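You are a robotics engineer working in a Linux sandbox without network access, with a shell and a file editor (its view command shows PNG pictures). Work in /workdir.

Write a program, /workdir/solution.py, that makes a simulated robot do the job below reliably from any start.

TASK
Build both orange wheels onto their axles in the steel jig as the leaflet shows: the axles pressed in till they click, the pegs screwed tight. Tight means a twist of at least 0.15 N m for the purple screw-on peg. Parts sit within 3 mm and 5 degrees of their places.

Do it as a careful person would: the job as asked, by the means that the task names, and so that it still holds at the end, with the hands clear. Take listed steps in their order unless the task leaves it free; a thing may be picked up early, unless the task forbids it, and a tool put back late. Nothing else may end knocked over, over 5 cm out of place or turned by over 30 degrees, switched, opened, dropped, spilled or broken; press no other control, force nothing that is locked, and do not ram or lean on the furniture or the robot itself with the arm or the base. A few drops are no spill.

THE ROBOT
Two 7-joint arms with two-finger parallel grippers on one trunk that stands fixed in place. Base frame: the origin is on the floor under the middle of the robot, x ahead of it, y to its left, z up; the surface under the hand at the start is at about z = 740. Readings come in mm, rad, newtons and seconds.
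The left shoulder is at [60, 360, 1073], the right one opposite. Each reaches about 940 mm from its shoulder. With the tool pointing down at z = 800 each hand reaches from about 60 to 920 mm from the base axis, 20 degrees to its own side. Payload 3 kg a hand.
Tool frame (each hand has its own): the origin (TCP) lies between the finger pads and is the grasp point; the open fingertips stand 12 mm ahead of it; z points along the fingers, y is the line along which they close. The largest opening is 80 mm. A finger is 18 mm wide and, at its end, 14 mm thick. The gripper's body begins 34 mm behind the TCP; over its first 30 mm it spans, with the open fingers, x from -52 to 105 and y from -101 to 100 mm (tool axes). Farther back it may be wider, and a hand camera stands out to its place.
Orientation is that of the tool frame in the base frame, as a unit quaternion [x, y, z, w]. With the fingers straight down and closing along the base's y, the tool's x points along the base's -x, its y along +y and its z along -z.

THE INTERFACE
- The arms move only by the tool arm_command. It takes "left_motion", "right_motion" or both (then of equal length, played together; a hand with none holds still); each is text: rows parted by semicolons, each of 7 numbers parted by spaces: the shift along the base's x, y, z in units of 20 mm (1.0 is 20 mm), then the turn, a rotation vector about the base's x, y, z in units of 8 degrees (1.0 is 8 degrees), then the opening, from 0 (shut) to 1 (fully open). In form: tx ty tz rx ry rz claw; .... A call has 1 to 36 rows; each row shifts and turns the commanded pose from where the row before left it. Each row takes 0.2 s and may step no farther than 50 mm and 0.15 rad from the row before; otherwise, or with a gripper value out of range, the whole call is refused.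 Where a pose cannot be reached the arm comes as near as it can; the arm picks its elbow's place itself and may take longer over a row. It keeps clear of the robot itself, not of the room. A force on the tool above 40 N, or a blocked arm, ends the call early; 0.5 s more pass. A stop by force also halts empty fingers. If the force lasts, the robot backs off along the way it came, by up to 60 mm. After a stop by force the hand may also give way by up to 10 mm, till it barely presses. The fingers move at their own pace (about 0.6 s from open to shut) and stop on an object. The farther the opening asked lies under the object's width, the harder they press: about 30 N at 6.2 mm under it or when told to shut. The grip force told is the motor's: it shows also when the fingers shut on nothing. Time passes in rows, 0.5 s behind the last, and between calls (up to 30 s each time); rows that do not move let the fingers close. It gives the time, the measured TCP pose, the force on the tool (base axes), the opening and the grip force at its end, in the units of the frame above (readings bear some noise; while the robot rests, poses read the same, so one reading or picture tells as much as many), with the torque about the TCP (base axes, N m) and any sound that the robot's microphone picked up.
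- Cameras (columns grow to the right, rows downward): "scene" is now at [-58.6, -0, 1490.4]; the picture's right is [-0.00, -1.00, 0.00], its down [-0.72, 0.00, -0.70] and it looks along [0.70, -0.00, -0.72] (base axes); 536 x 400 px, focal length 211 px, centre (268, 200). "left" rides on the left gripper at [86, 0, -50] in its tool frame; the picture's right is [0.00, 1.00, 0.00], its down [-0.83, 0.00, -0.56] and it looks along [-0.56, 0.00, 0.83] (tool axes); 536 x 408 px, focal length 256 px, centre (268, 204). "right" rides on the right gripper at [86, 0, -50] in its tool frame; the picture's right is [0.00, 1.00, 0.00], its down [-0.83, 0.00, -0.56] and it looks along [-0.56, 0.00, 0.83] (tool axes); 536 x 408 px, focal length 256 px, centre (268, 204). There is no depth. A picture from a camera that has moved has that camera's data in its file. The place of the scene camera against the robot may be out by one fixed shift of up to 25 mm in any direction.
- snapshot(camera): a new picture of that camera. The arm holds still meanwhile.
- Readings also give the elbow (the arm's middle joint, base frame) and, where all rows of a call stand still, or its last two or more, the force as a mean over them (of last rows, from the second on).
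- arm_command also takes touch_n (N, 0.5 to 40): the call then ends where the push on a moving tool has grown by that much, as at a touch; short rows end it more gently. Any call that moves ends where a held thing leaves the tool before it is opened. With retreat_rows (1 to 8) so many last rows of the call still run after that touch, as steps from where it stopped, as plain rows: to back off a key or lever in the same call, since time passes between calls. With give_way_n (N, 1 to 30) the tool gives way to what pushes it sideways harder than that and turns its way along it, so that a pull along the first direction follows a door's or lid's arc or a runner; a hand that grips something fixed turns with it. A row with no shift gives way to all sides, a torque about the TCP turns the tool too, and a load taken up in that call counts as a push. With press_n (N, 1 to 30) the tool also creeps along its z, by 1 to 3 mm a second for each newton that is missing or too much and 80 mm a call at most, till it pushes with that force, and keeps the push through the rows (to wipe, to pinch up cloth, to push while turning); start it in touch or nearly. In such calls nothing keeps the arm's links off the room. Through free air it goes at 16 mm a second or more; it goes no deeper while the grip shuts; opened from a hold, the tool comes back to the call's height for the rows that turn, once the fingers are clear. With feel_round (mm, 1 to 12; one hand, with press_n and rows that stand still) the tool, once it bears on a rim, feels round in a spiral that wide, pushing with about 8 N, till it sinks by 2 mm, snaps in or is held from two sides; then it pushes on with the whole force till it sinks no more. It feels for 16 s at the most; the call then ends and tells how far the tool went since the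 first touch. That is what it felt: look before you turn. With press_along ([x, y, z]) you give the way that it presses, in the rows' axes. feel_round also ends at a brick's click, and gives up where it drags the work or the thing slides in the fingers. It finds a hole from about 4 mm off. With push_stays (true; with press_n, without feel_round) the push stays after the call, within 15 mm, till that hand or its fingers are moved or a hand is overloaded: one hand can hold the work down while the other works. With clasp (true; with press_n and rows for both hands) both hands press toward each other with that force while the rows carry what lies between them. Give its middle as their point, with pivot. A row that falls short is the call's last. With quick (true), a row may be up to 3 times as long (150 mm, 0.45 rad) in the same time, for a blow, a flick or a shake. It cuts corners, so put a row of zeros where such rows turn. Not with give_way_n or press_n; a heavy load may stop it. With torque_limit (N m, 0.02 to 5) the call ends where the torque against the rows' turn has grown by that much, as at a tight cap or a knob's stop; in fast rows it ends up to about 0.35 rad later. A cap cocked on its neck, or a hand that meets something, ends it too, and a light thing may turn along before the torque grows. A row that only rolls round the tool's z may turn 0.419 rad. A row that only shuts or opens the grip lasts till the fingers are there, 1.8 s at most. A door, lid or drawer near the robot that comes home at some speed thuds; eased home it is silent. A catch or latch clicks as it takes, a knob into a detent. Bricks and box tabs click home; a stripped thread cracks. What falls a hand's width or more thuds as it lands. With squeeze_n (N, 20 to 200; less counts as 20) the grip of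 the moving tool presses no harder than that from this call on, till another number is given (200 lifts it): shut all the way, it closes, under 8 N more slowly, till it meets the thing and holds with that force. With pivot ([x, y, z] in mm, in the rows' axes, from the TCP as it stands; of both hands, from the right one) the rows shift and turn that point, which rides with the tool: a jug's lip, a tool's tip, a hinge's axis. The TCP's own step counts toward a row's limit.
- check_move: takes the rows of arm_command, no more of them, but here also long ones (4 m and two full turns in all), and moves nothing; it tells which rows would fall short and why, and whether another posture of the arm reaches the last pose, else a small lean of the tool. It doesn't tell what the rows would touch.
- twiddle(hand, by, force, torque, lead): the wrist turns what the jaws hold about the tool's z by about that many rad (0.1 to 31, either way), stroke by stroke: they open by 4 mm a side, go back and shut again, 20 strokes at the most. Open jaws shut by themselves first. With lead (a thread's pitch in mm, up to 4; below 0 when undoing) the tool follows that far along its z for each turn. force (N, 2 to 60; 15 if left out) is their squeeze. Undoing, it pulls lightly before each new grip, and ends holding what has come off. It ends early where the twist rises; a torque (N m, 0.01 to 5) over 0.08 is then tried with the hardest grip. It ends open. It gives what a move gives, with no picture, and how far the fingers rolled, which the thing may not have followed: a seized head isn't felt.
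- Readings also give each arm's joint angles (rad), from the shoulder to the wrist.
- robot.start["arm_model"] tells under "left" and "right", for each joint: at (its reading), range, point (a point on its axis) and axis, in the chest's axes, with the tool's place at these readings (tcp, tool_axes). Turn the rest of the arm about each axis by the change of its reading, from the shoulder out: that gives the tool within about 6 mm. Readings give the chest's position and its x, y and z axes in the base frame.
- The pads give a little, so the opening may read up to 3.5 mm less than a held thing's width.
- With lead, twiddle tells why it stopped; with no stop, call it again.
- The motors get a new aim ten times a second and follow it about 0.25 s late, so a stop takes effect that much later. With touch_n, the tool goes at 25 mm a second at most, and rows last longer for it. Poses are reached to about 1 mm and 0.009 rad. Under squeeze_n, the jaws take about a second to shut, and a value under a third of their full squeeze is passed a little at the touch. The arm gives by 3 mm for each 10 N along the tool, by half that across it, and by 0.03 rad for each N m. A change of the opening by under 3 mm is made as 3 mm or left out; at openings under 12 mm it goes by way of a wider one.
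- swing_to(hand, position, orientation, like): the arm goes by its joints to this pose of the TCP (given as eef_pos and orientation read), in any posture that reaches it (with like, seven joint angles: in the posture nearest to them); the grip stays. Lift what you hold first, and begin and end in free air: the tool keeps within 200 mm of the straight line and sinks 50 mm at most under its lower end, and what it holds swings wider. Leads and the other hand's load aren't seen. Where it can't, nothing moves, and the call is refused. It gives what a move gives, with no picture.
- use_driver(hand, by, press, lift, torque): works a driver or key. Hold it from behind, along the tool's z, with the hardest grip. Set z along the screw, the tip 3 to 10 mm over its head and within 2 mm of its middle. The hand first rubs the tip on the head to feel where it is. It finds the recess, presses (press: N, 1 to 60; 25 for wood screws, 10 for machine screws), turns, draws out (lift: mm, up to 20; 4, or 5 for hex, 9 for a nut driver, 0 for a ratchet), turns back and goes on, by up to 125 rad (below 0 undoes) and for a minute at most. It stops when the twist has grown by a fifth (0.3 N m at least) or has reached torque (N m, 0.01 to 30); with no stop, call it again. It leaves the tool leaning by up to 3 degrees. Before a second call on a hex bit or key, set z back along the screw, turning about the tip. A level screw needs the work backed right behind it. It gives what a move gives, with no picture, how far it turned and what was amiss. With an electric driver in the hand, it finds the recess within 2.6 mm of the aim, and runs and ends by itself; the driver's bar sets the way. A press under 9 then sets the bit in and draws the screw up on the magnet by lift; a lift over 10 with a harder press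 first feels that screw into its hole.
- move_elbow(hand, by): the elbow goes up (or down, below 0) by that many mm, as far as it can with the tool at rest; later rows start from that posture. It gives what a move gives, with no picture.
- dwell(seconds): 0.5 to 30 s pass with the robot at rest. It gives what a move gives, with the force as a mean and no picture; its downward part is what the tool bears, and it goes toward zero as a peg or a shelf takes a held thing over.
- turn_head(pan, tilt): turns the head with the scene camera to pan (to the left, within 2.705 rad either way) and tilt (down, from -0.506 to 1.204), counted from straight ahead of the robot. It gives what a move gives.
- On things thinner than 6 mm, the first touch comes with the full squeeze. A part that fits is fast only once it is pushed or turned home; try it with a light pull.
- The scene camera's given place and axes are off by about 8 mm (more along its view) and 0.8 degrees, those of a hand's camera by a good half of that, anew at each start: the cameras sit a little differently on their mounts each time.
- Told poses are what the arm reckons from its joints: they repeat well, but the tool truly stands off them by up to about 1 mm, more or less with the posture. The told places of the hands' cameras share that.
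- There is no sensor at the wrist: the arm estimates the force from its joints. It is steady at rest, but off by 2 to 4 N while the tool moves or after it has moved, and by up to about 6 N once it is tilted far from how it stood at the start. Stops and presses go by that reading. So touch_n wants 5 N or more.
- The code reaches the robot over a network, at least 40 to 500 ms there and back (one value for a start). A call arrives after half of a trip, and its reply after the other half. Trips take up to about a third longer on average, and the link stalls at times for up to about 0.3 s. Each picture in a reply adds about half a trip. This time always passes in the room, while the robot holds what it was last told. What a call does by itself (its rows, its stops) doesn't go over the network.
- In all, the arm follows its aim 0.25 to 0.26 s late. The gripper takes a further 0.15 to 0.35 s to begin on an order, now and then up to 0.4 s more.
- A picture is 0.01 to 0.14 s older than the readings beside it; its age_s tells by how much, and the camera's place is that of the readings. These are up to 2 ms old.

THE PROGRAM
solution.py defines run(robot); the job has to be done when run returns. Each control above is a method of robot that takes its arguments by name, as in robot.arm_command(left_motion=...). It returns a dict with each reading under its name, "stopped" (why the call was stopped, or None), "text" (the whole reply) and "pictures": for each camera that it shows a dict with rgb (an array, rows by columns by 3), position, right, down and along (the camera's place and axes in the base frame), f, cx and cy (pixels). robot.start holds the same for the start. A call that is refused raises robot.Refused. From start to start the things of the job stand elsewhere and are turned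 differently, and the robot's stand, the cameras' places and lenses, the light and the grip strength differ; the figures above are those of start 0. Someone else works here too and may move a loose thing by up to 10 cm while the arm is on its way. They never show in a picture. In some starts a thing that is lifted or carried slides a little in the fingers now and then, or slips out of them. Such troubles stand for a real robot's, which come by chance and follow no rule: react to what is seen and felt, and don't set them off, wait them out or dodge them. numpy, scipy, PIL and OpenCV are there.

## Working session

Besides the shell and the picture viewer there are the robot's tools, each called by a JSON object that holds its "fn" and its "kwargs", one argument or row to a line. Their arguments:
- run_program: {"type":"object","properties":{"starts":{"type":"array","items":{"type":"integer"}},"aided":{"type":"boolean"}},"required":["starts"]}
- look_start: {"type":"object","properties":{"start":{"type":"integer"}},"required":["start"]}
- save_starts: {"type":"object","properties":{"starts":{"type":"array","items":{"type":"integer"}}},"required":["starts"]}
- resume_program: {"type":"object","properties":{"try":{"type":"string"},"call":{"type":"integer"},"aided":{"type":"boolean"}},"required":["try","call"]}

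Start 0 reads:
time_s: 0.0
left_eef_pos: [615.6, 302.6, 1040.4]
left_orientation: [-0.001, 1.0, 0.0, 0.0]
left_wrist_force: [0.0, 0.0, 0.0]
left_ft_torque: [0.0, 0.0, 0.0]
left_finger_gap: 80.0
left_grasp_force: 0.2
left_joint angles: [0.052, 0.063, 0.052, 2.073, -0.003, 1.007, 0.106]
left_elbow: [161.1, 350.1, 1382.8]
right_eef_pos: [547.9, -261.8, 1014.0]
right_orientation: [0.0, 1.0, 0.0, 0.0]
right_wrist_force: [0.0, 0.0, 0.0]
right_ft_torque: [0.0, 0.0, 0.0]
right_finger_gap: 80.0
right_grasp_force: 0.1
right_joint angles: [0.108, -0.079, 0.091, 2.32, 0.009, 0.901, 0.192]
right_elbow: [115.9, -346.0, 1395.0]
chest position: [0.2, -0.1, 1073.1]
chest axes: [[1.0, 0.0004, 0.0], [-0.0004, 1.0, 0.0], [0.0, 0.0, 1.0]]
head pan, tilt: [0.0, 0.799]
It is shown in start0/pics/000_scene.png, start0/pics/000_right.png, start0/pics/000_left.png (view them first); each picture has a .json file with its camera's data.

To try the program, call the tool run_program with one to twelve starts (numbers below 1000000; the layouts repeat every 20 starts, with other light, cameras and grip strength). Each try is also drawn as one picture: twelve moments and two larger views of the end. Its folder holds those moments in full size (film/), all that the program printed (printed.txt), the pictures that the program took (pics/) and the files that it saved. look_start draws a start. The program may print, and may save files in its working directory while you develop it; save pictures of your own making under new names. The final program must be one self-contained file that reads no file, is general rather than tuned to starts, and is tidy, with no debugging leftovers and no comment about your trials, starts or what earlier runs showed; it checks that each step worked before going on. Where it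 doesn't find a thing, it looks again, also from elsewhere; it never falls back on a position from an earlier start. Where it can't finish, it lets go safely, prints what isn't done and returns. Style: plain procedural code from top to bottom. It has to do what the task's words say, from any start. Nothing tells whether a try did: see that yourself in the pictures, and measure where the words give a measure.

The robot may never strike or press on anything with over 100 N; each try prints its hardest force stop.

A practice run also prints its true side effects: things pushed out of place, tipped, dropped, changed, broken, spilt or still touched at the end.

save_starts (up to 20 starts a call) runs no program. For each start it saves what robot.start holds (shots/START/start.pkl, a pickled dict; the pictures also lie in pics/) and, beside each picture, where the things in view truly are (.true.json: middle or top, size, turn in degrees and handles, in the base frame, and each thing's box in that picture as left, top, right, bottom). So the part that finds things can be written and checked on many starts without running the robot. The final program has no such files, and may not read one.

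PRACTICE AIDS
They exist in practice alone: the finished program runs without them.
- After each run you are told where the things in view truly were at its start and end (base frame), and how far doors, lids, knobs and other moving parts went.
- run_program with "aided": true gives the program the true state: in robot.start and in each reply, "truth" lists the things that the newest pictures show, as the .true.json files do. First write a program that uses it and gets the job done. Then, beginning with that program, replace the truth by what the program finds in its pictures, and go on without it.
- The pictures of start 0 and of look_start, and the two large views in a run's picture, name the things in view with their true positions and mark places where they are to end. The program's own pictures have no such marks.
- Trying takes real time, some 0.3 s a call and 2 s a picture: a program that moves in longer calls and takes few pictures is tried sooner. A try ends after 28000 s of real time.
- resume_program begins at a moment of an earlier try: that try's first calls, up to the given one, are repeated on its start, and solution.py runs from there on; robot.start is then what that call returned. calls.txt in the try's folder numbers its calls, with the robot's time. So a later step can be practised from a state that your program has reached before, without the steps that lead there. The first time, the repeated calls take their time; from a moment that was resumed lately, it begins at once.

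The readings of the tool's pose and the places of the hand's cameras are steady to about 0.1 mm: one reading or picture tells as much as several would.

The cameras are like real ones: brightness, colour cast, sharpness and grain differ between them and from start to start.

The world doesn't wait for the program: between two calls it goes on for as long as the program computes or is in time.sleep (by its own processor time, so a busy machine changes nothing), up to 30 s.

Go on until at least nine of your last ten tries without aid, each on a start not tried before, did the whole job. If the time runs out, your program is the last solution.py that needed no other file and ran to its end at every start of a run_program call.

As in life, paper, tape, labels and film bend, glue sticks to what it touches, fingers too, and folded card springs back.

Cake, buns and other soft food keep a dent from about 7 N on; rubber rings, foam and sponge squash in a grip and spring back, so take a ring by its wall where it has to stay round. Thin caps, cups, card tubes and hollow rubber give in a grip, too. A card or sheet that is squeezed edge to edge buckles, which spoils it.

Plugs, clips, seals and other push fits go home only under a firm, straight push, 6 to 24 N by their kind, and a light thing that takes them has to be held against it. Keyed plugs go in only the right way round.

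```bash
cd /workdir; ls -laR . | head -50; cat start0/pics/*.json
```

```text
.:
total 16
drwxr-xr-x  4 agent agent 4096 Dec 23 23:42 .
drwxr-xr-x 22 root  root  4096 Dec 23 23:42 ..
drwxr-xr-x  2 agent agent 4096 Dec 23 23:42 pics
drwxr-xr-x  3 agent agent 4096 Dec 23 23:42 start0

./pics:
total 8
drwxr-xr-x 2 agent agent 4096 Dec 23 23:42 .
drwxr-xr-x 4 agent agent 4096 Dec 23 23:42 ..

./start0:
total 12
drwxr-xr-x 3 agent agent 4096 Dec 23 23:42 .
drwxr-xr-x 4 agent agent 4096 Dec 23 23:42 ..
drwxr-xr-x 2 agent agent 4096 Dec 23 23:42 pics

./start0/pics:
total 912
drwxr-xr-x 2 agent agent   4096 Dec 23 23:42 .
drwxr-xr-x 3 agent agent   4096 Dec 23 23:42 ..
-rw-r--r-- 1 agent agent    193 Jan  1  1970 000_left.json
-rw-r--r-- 1 agent agent 257968 Jan  1  1970 000_left.png
-rw-r--r-- 1 agent agent    192 Jan  1  1970 000_right.json
-rw-r--r-- 1 agent agent 291631 Jan  1  1970 000_right.png
-rw-r--r-- 1 agent agent    193 Jan  1  1970 000_scene.json
-rw-r--r-- 1 agent agent 358350 Jan  1  1970 000_scene.png
{"position": [530.0, 302.1, 1092.0], "right": [-0.0014, 1.0, 0.0005], "down": [0.8273, 0.0009, 0.5617], "along": [0.5617, 0.0012, -0.8273], "f": 255.8, "cx": 268.0, "cy": 204.0, "age_s": 0.099}{"position": [461.2, -260.6, 1063.9], "right": [-0.0009, 1.0, 0.0009], "down": [0.827, 0.0002, 0.5622], "along": [0.5622, 0.0012, -0.827], "f": 255.8, "cx": 268.0, "cy": 204.0, "age_s": 0.127}{"position": [-58.6, -0.0, 1490.4], "right": [-0.0001, -1.0, 0.0], "down": [-0.7174, 0.0001, -0.6967], "along": [0.6967, -0.0001, -0.7174], "f": 211.3, "cx": 268.0, "cy": 200.0, "age_s": 0.128}
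```

View /workdir/start0/pics/000_scene.png

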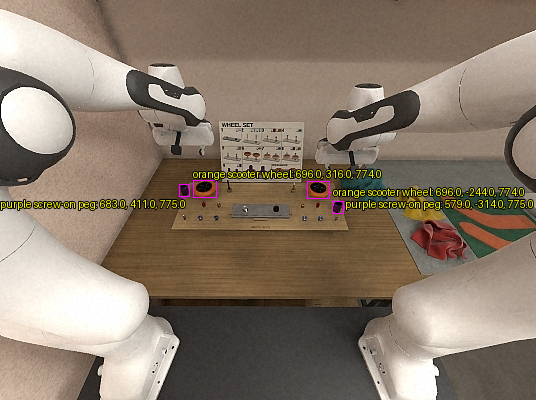

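View /workdir/start0/pics/000_right.png

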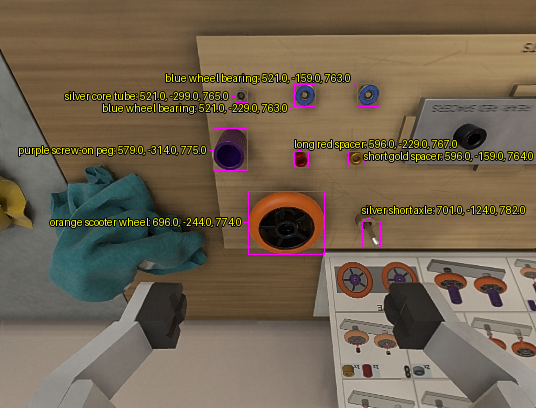

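View /workdir/start0/pics/000_left.png

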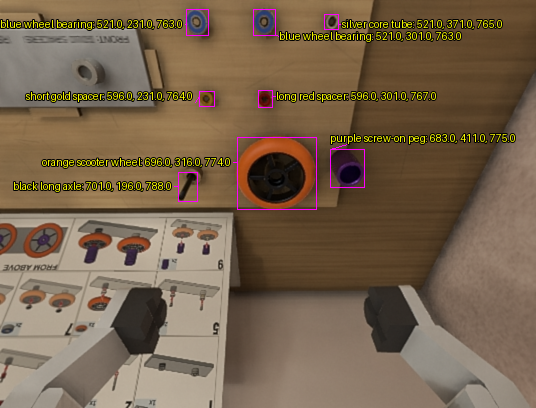

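{"fn": "save_starts", "kwargs": {
  "starts": [0,1,2,3,4,5,6,7,8,9,10,11,12,13,14,15,16,17,18,19]
}}

```text
shots/0: start.pkl, pics/000_scene.true.json, pics/000_right.true.json, pics/000_left.true.json
shots/1: start.pkl, pics/000_scene.true.json, pics/000_right.true.json, pics/000_left.true.json
shots/2: start.pkl, pics/000_scene.true.json, pics/000_right.true.json, pics/000_left.true.json
shots/3: start.pkl, pics/000_scene.true.json, pics/000_right.true.json, pics/000_left.true.json
shots/4: start.pkl, pics/000_scene.true.json, pics/000_right.true.json, pics/000_left.true.json
shots/5: start.pkl, pics/000_scene.true.json, pics/000_right.true.json, pics/000_left.true.json
shots/6: start.pkl, pics/000_scene.true.json, pics/000_right.true.json, pics/000_left.true.json
shots/7: start.pkl, pics/000_scene.true.json, pics/000_right.true.json, pics/000_left.true.json
shots/8: start.pkl, pics/000_scene.true.json, pics/000_right.true.json, pics/000_left.true.json
shots/9: start.pkl, pics/000_scene.true.json, pics/000_right.true.json, pics/000_left.true.json
shots/10: start.pkl, pics/000_scene.true.json, pics/000_right.true.json, pics/000_left.true.json
shots/11: start.pkl, pics/000_scene.true.json, pics/000_right.true.json, pics/000_left.true.json
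shots/12: start.pkl, pics/000_scene.true.json, pics/000_right.true.json, pics/000_left.true.json
shots/13: start.pkl, pics/000_scene.true.json, pics/000_right.true.json, pics/000_left.true.json
shots/14: start.pkl, pics/000_scene.true.json, pics/000_right.true.json, pics/000_left.true.json
shots/15: start.pkl, pics/000_scene.true.json, pics/000_right.true.json, pics/000_left.true.json
shots/16: start.pkl, pics/000_scene.true.json, pics/000_right.true.json, pics/000_left.true.json
shots/17: start.pkl, pics/000_scene.true.json, pics/000_right.true.json, pics/000_left.true.json
shots/18: start.pkl, pics/000_scene.true.json, pics/000_right.true.json, pics/000_left.true.json
shots/19: start.pkl, pics/000_scene.true.json, pics/000_right.true.json, pics/000_left.true.json
```

{"fn": "look_start", "kwargs": {
  "start": 1
}}

```text
time_s: 0.0
left_eef_pos: [607.0, 218.0, 1026.4]
left_orientation: [-0.001, 1.0, 0.0, 0.0]
left_wrist_force: [0.0, 0.0, 0.0]
left_ft_torque: [0.0, 0.0, 0.0]
left_finger_gap: 80.0
left_grasp_force: 0.0
left_joint angles: [0.18, 0.098, 0.077, 2.066, -0.009, 0.977, 0.262]
left_elbow: [169.2, 334.0, 1379.9]
right_eef_pos: [513.4, -208.9, 1005.2]
right_orientation: [-0.001, 1.0, 0.0, 0.0]
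right_wrist_force: [0.0, 0.0, 0.0]
right_ft_torque: [0.0, 0.0, 0.0]
right_finger_gap: 80.0
right_grasp_force: 0.0
right_joint angles: [0.222, -0.124, 0.099, 2.395, 0.016, 0.871, 0.309]
right_elbow: [100.0, -343.0, 1397.0]
chest position: [0.0, 0.1, 1072.9]
chest axes: [[1.0, 0.0004, 0.0], [-0.0004, 1.0, 0.0], [0.0, 0.0, 1.0]]
head pan, tilt: [-0.021, 0.799]
pictures: runs/002_start1/pics/000_scene.png, runs/002_start1/pics/000_right.png, runs/002_start1/pics/000_left.png
```

```bash
cd /workdir; ls shots/0 shots/0/pics; cat shots/0/pics/*.true.json; python3 -c "
import pickle
d=pickle.load(open('shots/0/start.pkl','rb'))
for k,v in d.items():
    if k!='pictures': print(k, repr(v))
print({k:{kk:(vv if kk!='rgb' else vv.shape) for kk,vv in v.items()} for k,v in d['pictures'].items()})
"; nproc; free -g; python3 -V
```

```text
shots/0:
pics
start.pkl

shots/0/pics:
000_left.json
000_left.png
000_left.true.json
000_right.json
000_right.png
000_right.true.json
000_scene.json
000_scene.png
000_scene.true.json
{"time_s": 0.0, "things": [{"name": "short gold spacer", "centre": [596.0, 231.0, 764.0], "size": [16.0, 15.0, 9.0], "yaw": -90.0, "tilt": 0, "foot_top_z": [760.0, 769.0], "box": [199, 91, 214, 106]}, {"name": "blue wheel bearing", "centre": [521.0, 231.0, 763.0], "size": [22.0, 21.0, 7.0], "yaw": -90.0, "tilt": 0, "foot_top_z": [760.0, 767.0], "box": [186, 9, 208, 35]}, {"name": "short gold spacer", "centre": [596.0, -159.0, 764.0], "size": [16.0, 15.0, 9.0], "yaw": -90.0, "tilt": 0, "foot_top_z": [760.0, 769.0]}, {"name": "blue wheel bearing", "centre": [521.0, 301.0, 763.0], "size": [22.0, 21.0, 7.0], "yaw": -90.0, "tilt": 0, "foot_top_z": [760.0, 767.0], "box": [253, 9, 275, 35]}, {"name": "silver core tube", "centre": [521.0, 371.0, 765.0], "size": [12.0, 12.0, 10.0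], "yaw": -90.0, "tilt": 0, "foot_top_z": [760.0, 770.0], "box": [324, 14, 338, 29]}, {"name": "orange scooter wheel", "centre": [696.0, 316.0, 774.0], "size": [110.0, 110.0, 24.0], "yaw": -90.0, "tilt": 0, "foot_top_z": [762.0, 786.0], "box": [237, 137, 316, 209]}, {"name": "long red spacer", "centre": [596.0, 301.0, 767.0], "size": [16.0, 15.0, 15.0], "yaw": -90.0, "tilt": 0, "foot_top_z": [760.0, 775.0], "box": [258, 90, 272, 107]}, {"name": "blue wheel bearing", "centre": [521.0, -159.0, 763.0], "size": [22.0, 21.0, 7.0], "yaw": -90.0, "tilt": 0, "foot_top_z": [760.0, 767.0]}, {"name": "long red spacer", "centre": [596.0, -229.0, 767.0], "size": [16.0, 15.0, 15.0], "yaw": -90.0, "tilt": 0, "foot_top_z": [760.0, 775.0]}, {"name": "blue wheel bearing", "centre": [521.0, -229.0, 763.0], "size": [22.0, 21.0, 7.0], "yaw": -90.0, "tilt": 0, "foot_top_z": [760.0, 767.0]}, {"name": "silver core tube", "centre": [521.0, -299.0, 765.0], "size": [12.0, 12.0, 10.0], "yaw": -90.0, "tilt": 0, "foot_top_z": [760.0, 770.0]}, {"name": "orange scooter wheel", "centre": [696.0, -244.0, 774.0], "size": [110.0, 110.0, 24.0], "yaw": -90.0, "tilt": 0, "foot_top_z": [762.0, 786.0]}, {"name": "silver short axle", "centre": [701.0, -124.0, 782.0], "size": [13.0, 13.0, 61.0], "yaw": -90.0, "tilt": 0, "foot_top_z": [752.0, 813.0]}, {"name": "purple screw-on peg", "centre": [683.0, 411.0, 775.0], "size": [35.0, 33.0, 46.0], "yaw": 31.0, "tilt": 0, "foot_top_z": [752.0, 798.0], "box": [330, 149, 364, 187]}, {"name": "black long axle", "centre": [701.0, 196.0, 788.0], "size": [13.0, 13.0, 73.0], "yaw": -90.0, "tilt": 0, "foot_top_z": [752.0, 825.0], "box": [178, 172, 197, 201]}, {"name": "purple screw-on peg", "centre": [579.0, -314.0, 775.0], "size": [35.0, 33.0, 46.0], "yaw": 171.0, "tilt": 0, "foot_top_z":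 [752.0, 798.0]}]}{"time_s": 0.0, "things": [{"name": "short gold spacer", "centre": [596.0, 231.0, 764.0], "size": [16.0, 15.0, 9.0], "yaw": -90.0, "tilt": 0, "foot_top_z": [760.0, 769.0]}, {"name": "blue wheel bearing", "centre": [521.0, 231.0, 763.0], "size": [22.0, 21.0, 7.0], "yaw": -90.0, "tilt": 0, "foot_top_z": [760.0, 767.0]}, {"name": "short gold spacer", "centre": [596.0, -159.0, 764.0], "size": [16.0, 15.0, 9.0], "yaw": -90.0, "tilt": 0, "foot_top_z": [760.0, 769.0], "box": [348, 151, 363, 165]}, {"name": "blue wheel bearing", "centre": [521.0, 301.0, 763.0], "size": [22.0, 21.0, 7.0], "yaw": -90.0, "tilt": 0, "foot_top_z": [760.0, 767.0]}, {"name": "silver core tube", "centre": [521.0, 371.0, 765.0], "size": [12.0, 12.0, 10.0], "yaw": -90.0, "tilt": 0, "foot_top_z": [760.0, 770.0]}, {"name": "orange scooter wheel", "centre": [696.0, 316.0, 774.0], "size": [110.0, 110.0, 24.0], "yaw": -90.0, "tilt": 0, "foot_top_z": [762.0, 786.0]}, {"name": "long red spacer", "centre": [596.0, 301.0, 767.0], "size": [16.0, 15.0, 15.0], "yaw": -90.0, "tilt": 0, "foot_top_z": [760.0, 775.0]}, {"name": "blue wheel bearing", "centre": [521.0, -159.0, 763.0], "size": [22.0, 21.0, 7.0], "yaw": -90.0, "tilt": 0, "foot_top_z": [760.0, 767.0], "box": [357, 83, 379, 106]}, {"name": "long red spacer", "centre": [596.0, -229.0, 767.0], "size": [16.0, 15.0, 15.0], "yaw": -90.0, "tilt": 0, "foot_top_z": [760.0, 775.0], "box": [294, 151, 308, 167]}, {"name": "blue wheel bearing", "centre": [521.0, -229.0, 763.0], "size": [22.0, 21.0, 7.0], "yaw": -90.0, "tilt": 0, "foot_top_z": [760.0, 767.0], "box": [294, 84, 315, 106]}, {"name": "silver core tube", "centre": [521.0, -299.0, 765.0], "size": [12.0, 12.0, 10.0], "yaw": -90.0, "tilt": 0, "foot_top_z": [760.0, 770.0], "box": [235, 89, 247, 102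]}, {"name": "orange scooter wheel", "centre": [696.0, -244.0, 774.0], "size": [110.0, 110.0, 24.0], "yaw": -90.0, "tilt": 0, "foot_top_z": [762.0, 786.0], "box": [248, 191, 324, 254]}, {"name": "silver short axle", "centre": [701.0, -124.0, 782.0], "size": [13.0, 13.0, 61.0], "yaw": -90.0, "tilt": 0, "foot_top_z": [752.0, 813.0], "box": [362, 221, 380, 247]}, {"name": "purple screw-on peg", "centre": [683.0, 411.0, 775.0], "size": [35.0, 33.0, 46.0], "yaw": 31.0, "tilt": 0, "foot_top_z": [752.0, 798.0]}, {"name": "black long axle", "centre": [701.0, 196.0, 788.0], "size": [13.0, 13.0, 73.0], "yaw": -90.0, "tilt": 0, "foot_top_z": [752.0, 825.0]}, {"name": "purple screw-on peg", "centre": [579.0, -314.0, 775.0], "size": [35.0, 33.0, 46.0], "yaw": 171.0, "tilt": 0, "foot_top_z": [752.0, 798.0], "box": [213, 128, 247, 170]}]}{"time_s": 0.0, "things": [{"name": "short gold spacer", "centre": [596.0, 231.0, 764.0], "size": [16.0, 15.0, 9.0], "yaw": -90.0, "tilt": 0, "foot_top_z": [760.0, 769.0]}, {"name": "blue wheel bearing", "centre": [521.0, 231.0, 763.0], "size": [22.0, 21.0, 7.0], "yaw": -90.0, "tilt": 0, "foot_top_z": [760.0, 767.0]}, {"name": "short gold spacer", "centre": [596.0, -159.0, 764.0], "size": [16.0, 15.0, 9.0], "yaw": -90.0, "tilt": 0, "foot_top_z": [760.0, 769.0]}, {"name": "blue wheel bearing", "centre": [521.0, 301.0, 763.0], "size": [22.0, 21.0, 7.0], "yaw": -90.0, "tilt": 0, "foot_top_z": [760.0, 767.0]}, {"name": "silver core tube", "centre": [521.0, 371.0, 765.0], "size": [12.0, 12.0, 10.0], "yaw": -90.0, "tilt": 0, "foot_top_z": [760.0, 770.0]}, {"name": "orange scooter wheel", "centre": [696.0, 316.0, 774.0], "size": [110.0, 110.0, 24.0], "yaw": -90.0, "tilt": 0, "foot_top_z": [762.0, 786.0], "box": [193, 180, 216, 197]}, {"name": "long red spacer",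 "centre": [596.0, 301.0, 767.0], "size": [16.0, 15.0, 15.0], "yaw": -90.0, "tilt": 0, "foot_top_z": [760.0, 775.0]}, {"name": "blue wheel bearing", "centre": [521.0, -159.0, 763.0], "size": [22.0, 21.0, 7.0], "yaw": -90.0, "tilt": 0, "foot_top_z": [760.0, 767.0]}, {"name": "long red spacer", "centre": [596.0, -229.0, 767.0], "size": [16.0, 15.0, 15.0], "yaw": -90.0, "tilt": 0, "foot_top_z": [760.0, 775.0]}, {"name": "blue wheel bearing", "centre": [521.0, -229.0, 763.0], "size": [22.0, 21.0, 7.0], "yaw": -90.0, "tilt": 0, "foot_top_z": [760.0, 767.0]}, {"name": "silver core tube", "centre": [521.0, -299.0, 765.0], "size": [12.0, 12.0, 10.0], "yaw": -90.0, "tilt": 0, "foot_top_z": [760.0, 770.0]}, {"name": "orange scooter wheel", "centre": [696.0, -244.0, 774.0], "size": [110.0, 110.0, 24.0], "yaw": -90.0, "tilt": 0, "foot_top_z": [762.0, 786.0], "box": [307, 181, 329, 198]}, {"name": "silver short axle", "centre": [701.0, -124.0, 782.0], "size": [13.0, 13.0, 61.0], "yaw": -90.0, "tilt": 0, "foot_top_z": [752.0, 813.0]}, {"name": "purple screw-on peg", "centre": [683.0, 411.0, 775.0], "size": [35.0, 33.0, 46.0], "yaw": 31.0, "tilt": 0, "foot_top_z": [752.0, 798.0], "box": [179, 184, 189, 196]}, {"name": "black long axle", "centre": [701.0, 196.0, 788.0], "size": [13.0, 13.0, 73.0], "yaw": -90.0, "tilt": 0, "foot_top_z": [752.0, 825.0]}, {"name": "purple screw-on peg", "centre": [579.0, -314.0, 775.0], "size": [35.0, 33.0, 46.0], "yaw": 171.0, "tilt": 0, "foot_top_z": [752.0, 798.0], "box": [332, 201, 343, 213]}]}stopped None
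text 'time_s: 0.0\nleft_eef_pos: [615.6, 302.6, 1040.4]\nleft_orientation: [-0.001, 1.0, 0.0, 0.0]\nleft_wrist_force: [0.0, 0.0, 0.0]\nleft_ft_torque: [0.0, 0.0, 0.0]\nleft_finger_gap: 80.0\nleft_grasp_force: 0.2\nleft_joint angles: [0.052, 0.063, 0.052, 2.073, -0.003, 1.007, 0.106]\nleft_elbow: [161.1, 350.1, 1382.8]\nright_eef_pos: [547.9, -261.8, 1014.0]\nright_orientation: [0.0, 1.0, 0.0, 0.0]\nright_wrist_force: [0.0, 0.0, 0.0]\nright_ft_torque: [0.0, 0.0, 0.0]\nright_finger_gap: 80.0\nright_grasp_force: 0.1\nright_joint angles: [0.108, -0.079, 0.091, 2.32, 0.009, 0.901, 0.192]\nright_elbow: [115.9, -346.0, 1395.0]\nchest position: [0.2, -0.1, 1073.1]\nchest axes: [[1.0, 0.0004, 0.0], [-0.0004, 1.0, 0.0], [0.0, 0.0, 1.0]]\nhead pan, tilt: [0.0, 0.799]'
time_s 0.0
left_eef_pos [615.6, 302.6, 1040.4]
left_orientation [-0.001, 1.0, 0.0, 0.0]
left_wrist_force [0.0, 0.0, 0.0]
left_ft_torque [0.0, 0.0, 0.0]
left_finger_gap 80.0
left_grasp_force 0.2
left_joint angles [0.052, 0.063, 0.052, 2.073, -0.003, 1.007, 0.106]
left_elbow [161.1, 350.1, 1382.8]
right_eef_pos [547.9, -261.8, 1014.0]
right_orientation [0.0, 1.0, 0.0, 0.0]
right_wrist_force [0.0, 0.0, 0.0]
right_ft_torque [0.0, 0.0, 0.0]
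right_finger_gap 80.0
right_grasp_force 0.1
right_joint angles [0.108, -0.079, 0.091, 2.32, 0.009, 0.901, 0.192]
right_elbow [115.9, -346.0, 1395.0]
chest position [0.2, -0.1, 1073.1]
chest axes [[1.0, 0.0004, 0.0], [-0.0004, 1.0, 0.0], [0.0, 0.0, 1.0]]
head pan, tilt [0.0, 0.799]
arm_model {'left': {'at': [0.05184, 0.06248, 0.05236, 2.07328, -0.00384, 1.00636, 0.10681], 'range': [[-2.86234, 2.86234], [-1.72788, 1.72788], [-2.86234, 2.86234], [0.10472, 3.03687], [-2.86234, 2.86234], [-0.57596, 3.12414], [-3.64774, 2.07694]], 'point': [[60.0, 360.0, 0.0], [60.0, 360.0, 0.0], [79.7, 359.0, 315.4], [161.6, 350.4, 310.2], [528.1, 311.7, 174.4], [528.1, 311.7, 174.4], [615.5, 302.4, 67.3]], 'axis': [[0.0, 0.0, -1.0], [0.0518, 0.9987, 0.0], [-0.0624, 0.0032, -0.998], [0.1039, 0.9946, -0.0033], [-0.8399, 0.0895, 0.5353], [0.106, 0.9944, 0.0], [0.0004, -0.0001, 1.0]], 'slides': [False, False, False, False, False, False, False], 'tcp': [615.5, 302.4, -32.7], 'tool_axes': [[-1.0, -0.0006, 0.0004], [-0.0006, 1.0, 0.0001], [-0.0004, 0.0001, -1.0]]}, 'right': {'at': [0.10751, -0.07906, 0.09006, 2.31867, 0.00925, 0.90146, 0.19146], 'range': [[-2.86234, 2.86234], [-1.72788, 1.72788], [-2.86234, 2.86234], [0.10472, 3.03687], [-2.86234, 2.86234], [-0.57596, 3.12414], [-3.64774, 2.07694]], 'point': [[60.0, -360.0, 0.0], [60.0, -360.0, 0.0], [35.2, -362.7, 315.0], [115.8, -346.5, 321.5], [461.6, -278.7, 148.0], [461.6, -278.7, 148.0], [548.0, -261.9, 41.0]], 'axis': [[0.0, 0.0, 1.0], [-0.1072, 0.9942, 0.0], [-0.0785, -0.0085, 0.9969], [-0.196, 0.9806, -0.0071], [0.77, 0.1494, -0.6203], [-0.1904, 0.9817, 0.0002], [0.0002, 0.0002, -1.0]], 'slides': [False, False, False, False, False, False, False], 'tcp': [548.0, -261.9, -59.0], 'tool_axes': [[-1.0, -0.0001, -0.0002], [-0.0001, 1.0, 0.0002],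 [0.0002, 0.0002, -1.0]]}}
{'scene': {'position': array([ -58.6,   -0. , 1490.4]), 'right': array([-1.e-04, -1.e+00,  0.e+00]), 'down': array([-7.174e-01,  1.000e-04, -6.967e-01]), 'along': array([ 6.967e-01, -1.000e-04, -7.174e-01]), 'f': 211.3, 'cx': 268.0, 'cy': 200.0, 'age_s': 0.128, 'rgb': (400, 536, 3)}, 'right': {'position': array([ 461.2, -260.6, 1063.9]), 'right': array([-9.e-04,  1.e+00,  9.e-04]), 'down': array([8.270e-01, 2.000e-04, 5.622e-01]), 'along': array([ 0.5622,  0.0012, -0.827 ]), 'f': 255.8, 'cx': 268.0, 'cy': 204.0, 'age_s': 0.127, 'rgb': (408, 536, 3)}, 'left': {'position': array([ 530. ,  302.1, 1092. ]), 'right': array([-1.4e-03,  1.0e+00,  5.0e-04]), 'down': array([0.8273, 0.0009, 0.5617]), 'along': array([ 0.5617,  0.0012, -0.8273]), 'f': 255.8, 'cx': 268.0, 'cy': 204.0, 'age_s': 0.099, 'rgb': (408, 536, 3)}}
2
               total        used        free      shared  buff/cache   available
Mem:               3           0           3           0           0           3
Swap:              0           0           0
Python 3.13.15
```

View /workdir/runs/002_start1/pics/000_scene.png

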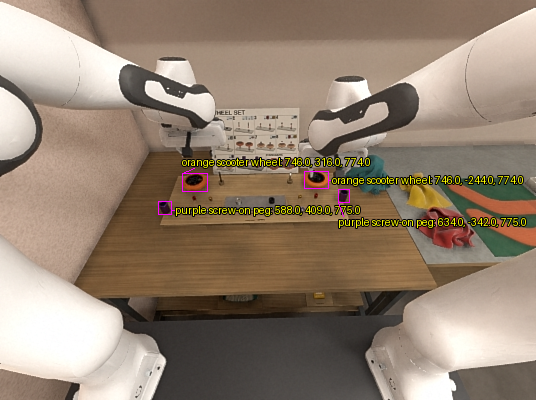

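```bash
cd /workdir; cat > tab.py <<'E'
import json,pickle
for s in range(20):
    t=json.load(open(f'shots/{s}/pics/000_scene.true.json'))['things']
    d=pickle.load(open(f'shots/{s}/start.pkl','rb'))
    print(s, d['left_eef_pos'], d['right_eef_pos'], d['chest position'], d['chest axes'][0], [round(p['f'],1) for p in d['pictures'].values()], d['left_orientation'],d['right_orientation'])
    for x in sorted(t,key=lambda x:(x['name'],x['centre'][1])): print('   ',x['name'][:14].ljust(14),x['centre'],x['yaw'],x['foot_top_z'],x['tilt']) if s<3 else print(' ',x['name'].split()[-2][:3]+x['name'].split()[-1][:2],*[int(v) for v in x['centre']],int(x['yaw']),end=';')
    print()
E
python3 tab.py
python3 -c "
import pickle,numpy as np
from PIL import Image
for k in range(4):
    rows=[]
    for s in range(5*k,5*k+5):
        d=pickle.load(open(f'shots/{s}/start.pkl','rb'))['pictures']
        sc=np.array(Image.fromarray(d['scene']['rgb'][80:284,134:402]).resize((536,408),Image.BICUBIC))
        rows.append(np.hstack([d['left']['rgb'][::-1,::-1],sc,d['right']['rgb'][::-1,::-1]]))
    Image.fromarray(np.vstack(rows)).save(f'pics/ov{k}.png')
"
```

```text
0 [615.6, 302.6, 1040.4] [547.9, -261.8, 1014.0] [0.2, -0.1, 1073.1] [1.0, 0.0004, 0.0] [211.3, 255.8, 255.8] [-0.001, 1.0, 0.0, 0.0] [0.0, 1.0, 0.0, 0.0]
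    black long axl [701.0, 196.0, 788.0] -90.0 [752.0, 825.0] 0
    blue wheel bea [521.0, -229.0, 763.0] -90.0 [760.0, 767.0] 0
    blue wheel bea [521.0, -159.0, 763.0] -90.0 [760.0, 767.0] 0
    blue wheel bea [521.0, 231.0, 763.0] -90.0 [760.0, 767.0] 0
    blue wheel bea [521.0, 301.0, 763.0] -90.0 [760.0, 767.0] 0
    long red space [596.0, -229.0, 767.0] -90.0 [760.0, 775.0] 0
    long red space [596.0, 301.0, 767.0] -90.0 [760.0, 775.0] 0
    orange scooter [696.0, -244.0, 774.0] -90.0 [762.0, 786.0] 0
    orange scooter [696.0, 316.0, 774.0] -90.0 [762.0, 786.0] 0
    purple screw-o [579.0, -314.0, 775.0] 171.0 [752.0, 798.0] 0
    purple screw-o [683.0, 411.0, 775.0] 31.0 [752.0, 798.0] 0
    short gold spa [596.0, -159.0, 764.0] -90.0 [760.0, 769.0] 0
    short gold spa [596.0, 231.0, 764.0] -90.0 [760.0, 769.0] 0
    silver core tu [521.0, -299.0, 765.0] -90.0 [760.0, 770.0] 0
    silver core tu [521.0, 371.0, 765.0] -90.0 [760.0, 770.0] 0
    silver short a [701.0, -124.0, 782.0] -90.0 [752.0, 813.0] 0

1 [607.0, 218.0, 1026.4] [513.4, -208.9, 1005.2] [0.0, 0.1, 1072.9] [1.0, 0.0004, 0.0] [229.9, 255.8, 255.8] [-0.001, 1.0, 0.0, 0.0] [-0.001, 1.0, 0.0, 0.0]
    black long axl [751.0, 196.0, 788.0] -90.0 [752.0, 825.0] 0
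    blue wheel bea [571.0, -229.0, 763.0] -90.0 [760.0, 767.0] 0
    blue wheel bea [571.0, -159.0, 763.0] -90.0 [760.0, 767.0] 0
    blue wheel bea [571.0, 231.0, 763.0] -90.0 [760.0, 767.0] 0
    blue wheel bea [571.0, 301.0, 763.0] -90.0 [760.0, 767.0] 0
    long red space [646.0, -229.0, 767.0] -90.0 [760.0, 775.0] 0
    long red space [646.0, 301.0, 767.0] -90.0 [760.0, 775.0] 0
    orange scooter [746.0, -244.0, 774.0] -90.0 [762.0, 786.0] 0
    orange scooter [746.0, 316.0, 774.0] -90.0 [762.0, 786.0] 0
    purple screw-o [634.0, -342.0, 775.0] 150.0 [752.0, 798.0] 0
    purple screw-o [588.0, 409.0, 775.0] -175.0 [752.0, 798.0] 0
    short gold spa [646.0, -159.0, 764.0] -90.0 [760.0, 769.0] 0
    short gold spa [646.0, 231.0, 764.0] -90.0 [760.0, 769.0] 0
    silver core tu [571.0, -299.0, 765.0] -90.0 [760.0, 770.0] 0
    silver core tu [571.0, 371.0, 765.0] -90.0 [760.0, 770.0] 0
    silver short a [751.0, -124.0, 782.0] -90.0 [752.0, 813.0] 0

2 [505.3, 279.4, 1096.2] [574.6, -229.7, 1025.5] [-0.0, 0.1, 1072.9] [1.0, 0.0004, 0.0] [238.9, 255.8, 255.8] [0.0, 1.0, 0.0, 0.0] [0.0, 1.0, 0.0, 0.0]
    black long axl [751.0, 196.0, 788.0] -90.0 [752.0, 825.0] 0
    blue wheel bea [571.0, -229.0, 763.0] -90.0 [760.0, 767.0] 0
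    blue wheel bea [571.0, -159.0, 763.0] -90.0 [760.0, 767.0] 0
    blue wheel bea [571.0, 231.0, 763.0] -90.0 [760.0, 767.0] 0
    blue wheel bea [571.0, 301.0, 763.0] -90.0 [760.0, 767.0] 0
    long red space [646.0, -229.0, 767.0] -90.0 [760.0, 775.0] 0
    long red space [646.0, 301.0, 767.0] -90.0 [760.0, 775.0] 0
    orange scooter [746.0, -244.0, 774.0] -90.0 [762.0, 786.0] 0
    orange scooter [746.0, 316.0, 774.0] -90.0 [762.0, 786.0] 0
    purple screw-o [646.0, -299.0, 775.0] -90.0 [752.0, 798.0] 0
    purple screw-o [525.0, 340.0, 775.0] -80.0 [752.0, 798.0] 0
    short gold spa [646.0, -159.0, 764.0] -90.0 [760.0, 769.0] 0
    short gold spa [646.0, 231.0, 764.0] -90.0 [760.0, 769.0] 0
    silver core tu [571.0, -299.0, 765.0] -90.0 [760.0, 770.0] 0
    silver core tu [571.0, 371.0, 765.0] -90.0 [760.0, 770.0] 0
    silver short a [751.0, -124.0, 782.0] -90.0 [752.0, 813.0] 0

3 [521.9, 267.2, 1007.7] [508.8, -195.9, 1047.6] [0.1, -0.1, 1072.9] [1.0, 0.0, 0.0] [223.4, 255.8, 255.8] [0.0, 1.0, 0.0, 0.0] [-0.001, 1.0, 0.0, 0.0]
  lonax 751 196 788 -90;  whebe 571 -229 763 -90;  whebe 571 -159 763 -90;  whebe 571 231 763 -90;  whebe 571 301 763 -90;  redsp 646 -229 767 -90;  redsp 646 301 767 -90;  scowh 746 -244 774 -90;  scowh 746 316 774 -90;  scrpe 646 -299 775 -90;  scrpe 707 135 775 33;  golsp 646 -159 764 -90;  golsp 646 231 764 -90;  cortu 571 -299 765 -90;  cortu 571 371 765 -90;  shoax 751 -124 782 -90;
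4 [597.7, 257.3, 1083.4] [456.0, -268.6, 1097.1] [-0.0, -0.0, 1073.1] [1.0, 0.0, 0.0] [276.0, 255.8, 255.8] [0.0, 1.0, 0.0, 0.0] [0.0, 1.0, 0.0, 0.0]
  lonax 701 146 788 -90;  whebe 521 -279 763 -90;  whebe 521 -209 763 -90;  whebe 521 181 763 -90;  whebe 521 251 763 -90;  redsp 596 -279 767 -90;  redsp 596 251 767 -90;  scowh 696 -294 774 -90;  scowh 696 266 774 -90;  scrpe 635 -392 775 -74;  scrpe 693 92 775 50;  golsp 596 -209 764 -90;  golsp 596 181 764 -90;  cortu 521 -349 765 -90;  cortu 521 321 765 -90;  shoax 701 -174 782 -90;
5 [563.5, 288.9, 1003.2] [656.0, -230.9, 1088.0] [-0.0, -0.0, 1072.9] [1.0, 0.0004, 0.0] [254.2, 255.8, 255.8] [0.0, 1.0, 0.0, 0.0] [0.0, 1.0, 0.0, 0.0]
  lonax 851 246 788 -90;  whebe 671 -179 763 -90;  whebe 671 -109 763 -90;  whebe 671 281 763 -90;  whebe 671 351 763 -90;  redsp 746 -179 767 -90;  redsp 746 351 767 -90;  scowh 846 -194 774 -90;  scowh 846 366 774 -90;  scrpe 746 -249 775 -90;  scrpe 842 505 757 176;  golsp 746 -109 764 -90;  golsp 746 281 764 -90;  cortu 671 -249 765 -90;  cortu 671 421 765 -90;  shoax 851 -74 782 -90;
6 [479.2, 282.1, 1054.5] [560.2, -212.0, 1082.4] [-0.0, 0.0, 1072.9] [1.0, 0.0004, 0.0] [259.1, 255.8, 255.8] [-0.001, 1.0, 0.0, 0.0] [0.0, 1.0, 0.0, 0.0]
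  lonax 701 246 788 -90;  whebe 521 -179 763 -90;  whebe 521 -109 763 -90;  whebe 521 281 763 -90;  whebe 521 351 763 -90;  redsp 596 -179 767 -90;  redsp 596 351 767 -90;  scowh 696 -194 774 -90;  scowh 696 366 774 -90;  scrpe 642 -338 757 -176;  scrpe 658 196 775 -83;  golsp 596 -109 764 -90;  golsp 596 281 764 -90;  cortu 521 -249 765 -90;  cortu 521 421 765 -90;  shoax 701 -74 782 -90;
7 [560.0, 331.2, 1027.2] [524.2, -196.9, 1043.8] [-0.2, 0.1, 1072.8] [1.0, 0.0, 0.0] [249.4, 255.8, 255.8] [-0.001, 1.0, 0.001, -0.002] [0.0, 1.0, 0.0, -0.001]
  lonax 801 196 788 -90;  whebe 621 -229 763 -90;  whebe 621 -159 763 -90;  whebe 621 231 763 -90;  whebe 621 301 763 -90;  redsp 696 -229 767 -90;  redsp 696 301 767 -90;  scowh 796 -244 774 -90;  scowh 796 316 774 -90;  scrpe 671 -299 775 -56;  scrpe 665 395 775 16;  golsp 696 -159 764 -90;  golsp 696 231 764 -90;  cortu 621 -299 765 -90;  cortu 621 371 765 -90;  shoax 801 -124 782 -90;
8 [499.0, 238.6, 1062.8] [629.4, -206.0, 1034.8] [-0.1, -0.0, 1072.8] [1.0, 0.0, 0.0] [200.7, 255.8, 255.8] [-0.001, 1.0, -0.001, -0.002] [0.0, 1.0, 0.0, -0.001]
  lonax 801 246 788 -90;  whebe 621 -179 763 -90;  whebe 621 -109 763 -90;  whebe 621 281 763 -90;  whebe 621 351 763 -90;  redsp 696 -179 767 -90;  redsp 696 351 767 -90;  scowh 796 -194 774 -90;  scowh 796 366 774 -90;  scrpe 822 -290 775 -73;  scrpe 675 433 775 95;  golsp 696 -109 764 -90;  golsp 696 281 764 -90;  cortu 621 -249 765 -90;  cortu 621 421 765 -90;  shoax 801 -74 782 -90;
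9 [569.4, 230.5, 1031.4] [560.4, -197.1, 1022.8] [0.2, -0.1, 1073.1] [1.0, 0.0004, 0.0] [204.0, 255.8, 255.8] [0.001, 1.0, 0.0, 0.0] [0.0, 1.0, 0.0, 0.0]
  lonax 851 146 788 -90;  whebe 671 -279 763 -90;  whebe 671 -209 763 -90;  whebe 671 181 763 -90;  whebe 671 251 763 -90;  redsp 746 -279 767 -90;  redsp 746 251 767 -90;  scowh 846 -294 774 -90;  scowh 846 266 774 -90;  scrpe 746 -338 775 69;  scrpe 746 321 775 -90;  golsp 746 -209 764 -90;  golsp 746 181 764 -90;  cortu 671 -349 765 -90;  cortu 671 321 765 -90;  shoax 851 -174 782 -90;
10 [633.2, 141.3, 1044.5] [541.4, -309.9, 1077.5] [0.1, 0.1, 1073.0] [1.0, 0.0, 0.0] [247.8, 255.8, 255.8] [0.0, 1.0, 0.0, 0.0] [0.0, 1.0, 0.0, 0.0]
  lonax 701 96 788 -90;  whebe 521 -329 763 -90;  whebe 521 -259 763 -90;  whebe 521 131 763 -90;  whebe 521 201 763 -90;  redsp 596 -329 767 -90;  redsp 596 201 767 -90;  scowh 696 -344 774 -90;  scowh 696 216 774 -90;  scrpe 571 -420 775 124;  scrpe 576 266 775 142;  golsp 596 -259 764 -90;  golsp 596 131 764 -90;  cortu 521 -399 765 -90;  cortu 521 271 765 -90;  shoax 701 -224 782 -90;
11 [627.8, 151.4, 1098.1] [509.4, -238.3, 1003.2] [-0.0, 0.1, 1073.0] [1.0, 0.0, 0.0] [246.6, 255.8, 255.8] [0.0, 1.0, 0.0, 0.0] [0.0, 1.0, 0.0, 0.0]
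  lonax 701 96 788 -90;  whebe 521 -329 763 -90;  whebe 521 -259 763 -90;  whebe 521 131 763 -90;  whebe 521 201 763 -90;  redsp 596 -329 767 -90;  redsp 596 201 767 -90;  scowh 696 -344 774 -90;  scowh 696 216 774 -90;  scrpe 674 -442 775 123;  scrpe 514 310 775 -162;  golsp 596 -259 764 -90;  golsp 596 131 764 -90;  cortu 521 -399 765 -90;  cortu 521 271 765 -90;  shoax 701 -224 782 -90;
12 [524.8, 308.2, 994.4] [485.2, -207.9, 1000.8] [0.0, 0.0, 1073.1] [1.0, 0.0004, 0.0] [256.8, 255.8, 255.8] [0.0, 1.0, 0.0, 0.0] [-0.001, 1.0, 0.0, 0.0]
  lonax 851 196 788 -90;  whebe 671 -229 763 -90;  whebe 671 -159 763 -90;  whebe 671 231 763 -90;  whebe 671 301 763 -90;  redsp 746 -229 767 -90;  redsp 746 301 767 -90;  scowh 846 -244 774 -90;  scowh 846 316 774 -90;  scrpe 734 -332 775 -97;  scrpe 574 364 757 89;  golsp 746 -159 764 -90;  golsp 746 231 764 -90;  cortu 671 -299 765 -90;  cortu 671 371 765 -90;  shoax 851 -124 782 -90;
13 [499.3, 261.5, 1079.2] [526.1, -245.7, 1001.6] [-0.1, 0.2, 1073.0] [1.0, 0.0004, 0.0] [215.5, 255.8, 255.8] [0.0, 1.0, -0.001, 0.002] [-0.001, 1.0, 0.0, 0.0]
  lonax 751 196 788 -90;  whebe 571 -229 763 -90;  whebe 571 -159 763 -90;  whebe 571 231 763 -90;  whebe 571 301 763 -90;  redsp 646 -229 767 -90;  redsp 646 301 767 -90;  scowh 746 -244 774 -90;  scowh 746 316 774 -90;  scrpe 646 -299 775 -90;  scrpe 469 406 757 -95;  golsp 646 -159 764 -90;  golsp 646 231 764 -90;  cortu 571 -299 765 -90;  cortu 571 371 765 -90;  shoax 751 -124 782 -90;
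14 [663.1, 191.6, 1076.9] [526.2, -238.0, 998.1] [-0.1, 0.1, 1073.0] [1.0, 0.0004, 0.0] [211.4, 255.8, 255.8] [-0.001, 1.0, 0.0, 0.0] [0.0, 1.0, 0.0, 0.0]
  lonax 801 96 788 -90;  whebe 621 -329 763 -90;  whebe 621 -259 763 -90;  whebe 621 131 763 -90;  whebe 621 201 763 -90;  redsp 696 -329 767 -90;  redsp 696 201 767 -90;  scowh 796 -344 774 -90;  scowh 796 216 774 -90;  scrpe 698 -375 775 66;  scrpe 675 292 775 142;  golsp 696 -259 764 -90;  golsp 696 131 764 -90;  cortu 621 -399 765 -90;  cortu 621 271 765 -90;  shoax 801 -224 782 -90;
15 [436.7, 295.3, 1092.5] [573.6, -152.6, 1051.2] [-0.0, -0.0, 1072.9] [1.0, 0.0004, 0.0] [243.1, 255.8, 255.8] [-0.001, 1.0, -0.001, -0.001] [0.0, 1.0, 0.0, 0.0]
  lonax 701 246 788 -90;  whebe 521 -179 763 -90;  whebe 521 -109 763 -90;  whebe 521 281 763 -90;  whebe 521 351 763 -90;  redsp 596 -179 767 -90;  redsp 596 351 767 -90;  scowh 696 -194 774 -90;  scowh 696 366 774 -90;  scrpe 424 -7 757 92;  scrpe 658 203 775 -143;  golsp 596 -109 764 -90;  golsp 596 281 764 -90;  cortu 521 -249 765 -90;  cortu 521 421 765 -90;  shoax 701 -74 782 -90;
16 [553.9, 301.2, 1003.5] [587.2, -252.6, 994.0] [0.0, -0.0, 1073.0] [1.0, 0.0, 0.0] [240.3, 255.8, 255.8] [0.0, 1.0, 0.0, 0.0] [0.0, 1.0, 0.0, 0.001]
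  lonax 701 196 788 -90;  whebe 521 -229 763 -90;  whebe 521 -159 763 -90;  whebe 521 231 763 -90;  whebe 521 301 763 -90;  redsp 596 -229 767 -90;  redsp 596 301 767 -90;  scowh 696 -244 774 -90;  scowh 696 316 774 -90;  scrpe 575 -308 775 99;  scrpe 468 306 775 -144;  golsp 596 -159 764 -90;  golsp 596 231 764 -90;  cortu 521 -299 765 -90;  cortu 521 371 765 -90;  shoax 701 -124 782 -90;
17 [564.6, 121.7, 1083.5] [435.2, -273.4, 1076.4] [0.2, 0.3, 1073.1] [1.0, 0.0004, 0.0] [210.2, 255.8, 255.8] [-0.001, 1.0, 0.0, 0.0] [0.0, 1.0, 0.0, 0.0]
  lonax 801 96 788 -90;  whebe 621 -329 763 -90;  whebe 621 -259 763 -90;  whebe 621 131 763 -90;  whebe 621 201 763 -90;  redsp 696 -329 767 -90;  redsp 696 201 767 -90;  scowh 796 -344 774 -90;  scowh 796 216 774 -90;  scrpe 719 -443 775 -94;  scrpe 615 363 757 5;  golsp 696 -259 764 -90;  golsp 696 131 764 -90;  cortu 621 -399 765 -90;  cortu 621 271 765 -90;  shoax 801 -224 782 -90;
18 [582.3, 175.0, 1078.2] [597.1, -285.5, 1078.6] [-0.1, 0.2, 1073.2] [1.0, 0.0, 0.0] [213.1, 255.8, 255.8] [0.0, 1.0, 0.0, 0.0] [0.001, 1.0, 0.0, 0.0]
  lonax 701 96 788 -90;  whebe 521 -329 763 -90;  whebe 521 -259 763 -90;  whebe 521 131 763 -90;  whebe 521 201 763 -90;  redsp 596 -329 767 -90;  redsp 596 201 767 -90;  scowh 696 -344 774 -90;  scowh 696 216 774 -90;  scrpe 576 -387 775 103;  scrpe 644 58 775 -95;  golsp 596 -259 764 -90;  golsp 596 131 764 -90;  cortu 521 -399 765 -90;  cortu 521 271 765 -90;  shoax 701 -224 782 -90;
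19 [621.9, 240.1, 1094.4] [494.2, -324.6, 1039.5] [-0.1, 0.2, 1073.0] [1.0, 0.0004, 0.0] [216.6, 255.8, 255.8] [0.0, 1.0, 0.0, 0.0] [-0.001, 1.0, 0.0, 0.0]
  lonax 701 96 788 -90;  whebe 521 -329 763 -90;  whebe 521 -259 763 -90;  whebe 521 131 763 -90;  whebe 521 201 763 -90;  redsp 596 -329 767 -90;  redsp 596 201 767 -90;  scowh 696 -344 774 -90;  scowh 696 216 774 -90;  scrpe 581 -441 775 93;  scrpe 628 355 757 177;  golsp 596 -259 764 -90;  golsp 596 131 764 -90;  cortu 521 -399 765 -90;  cortu 521 271 765 -90;  shoax 701 -224 782 -90;
```

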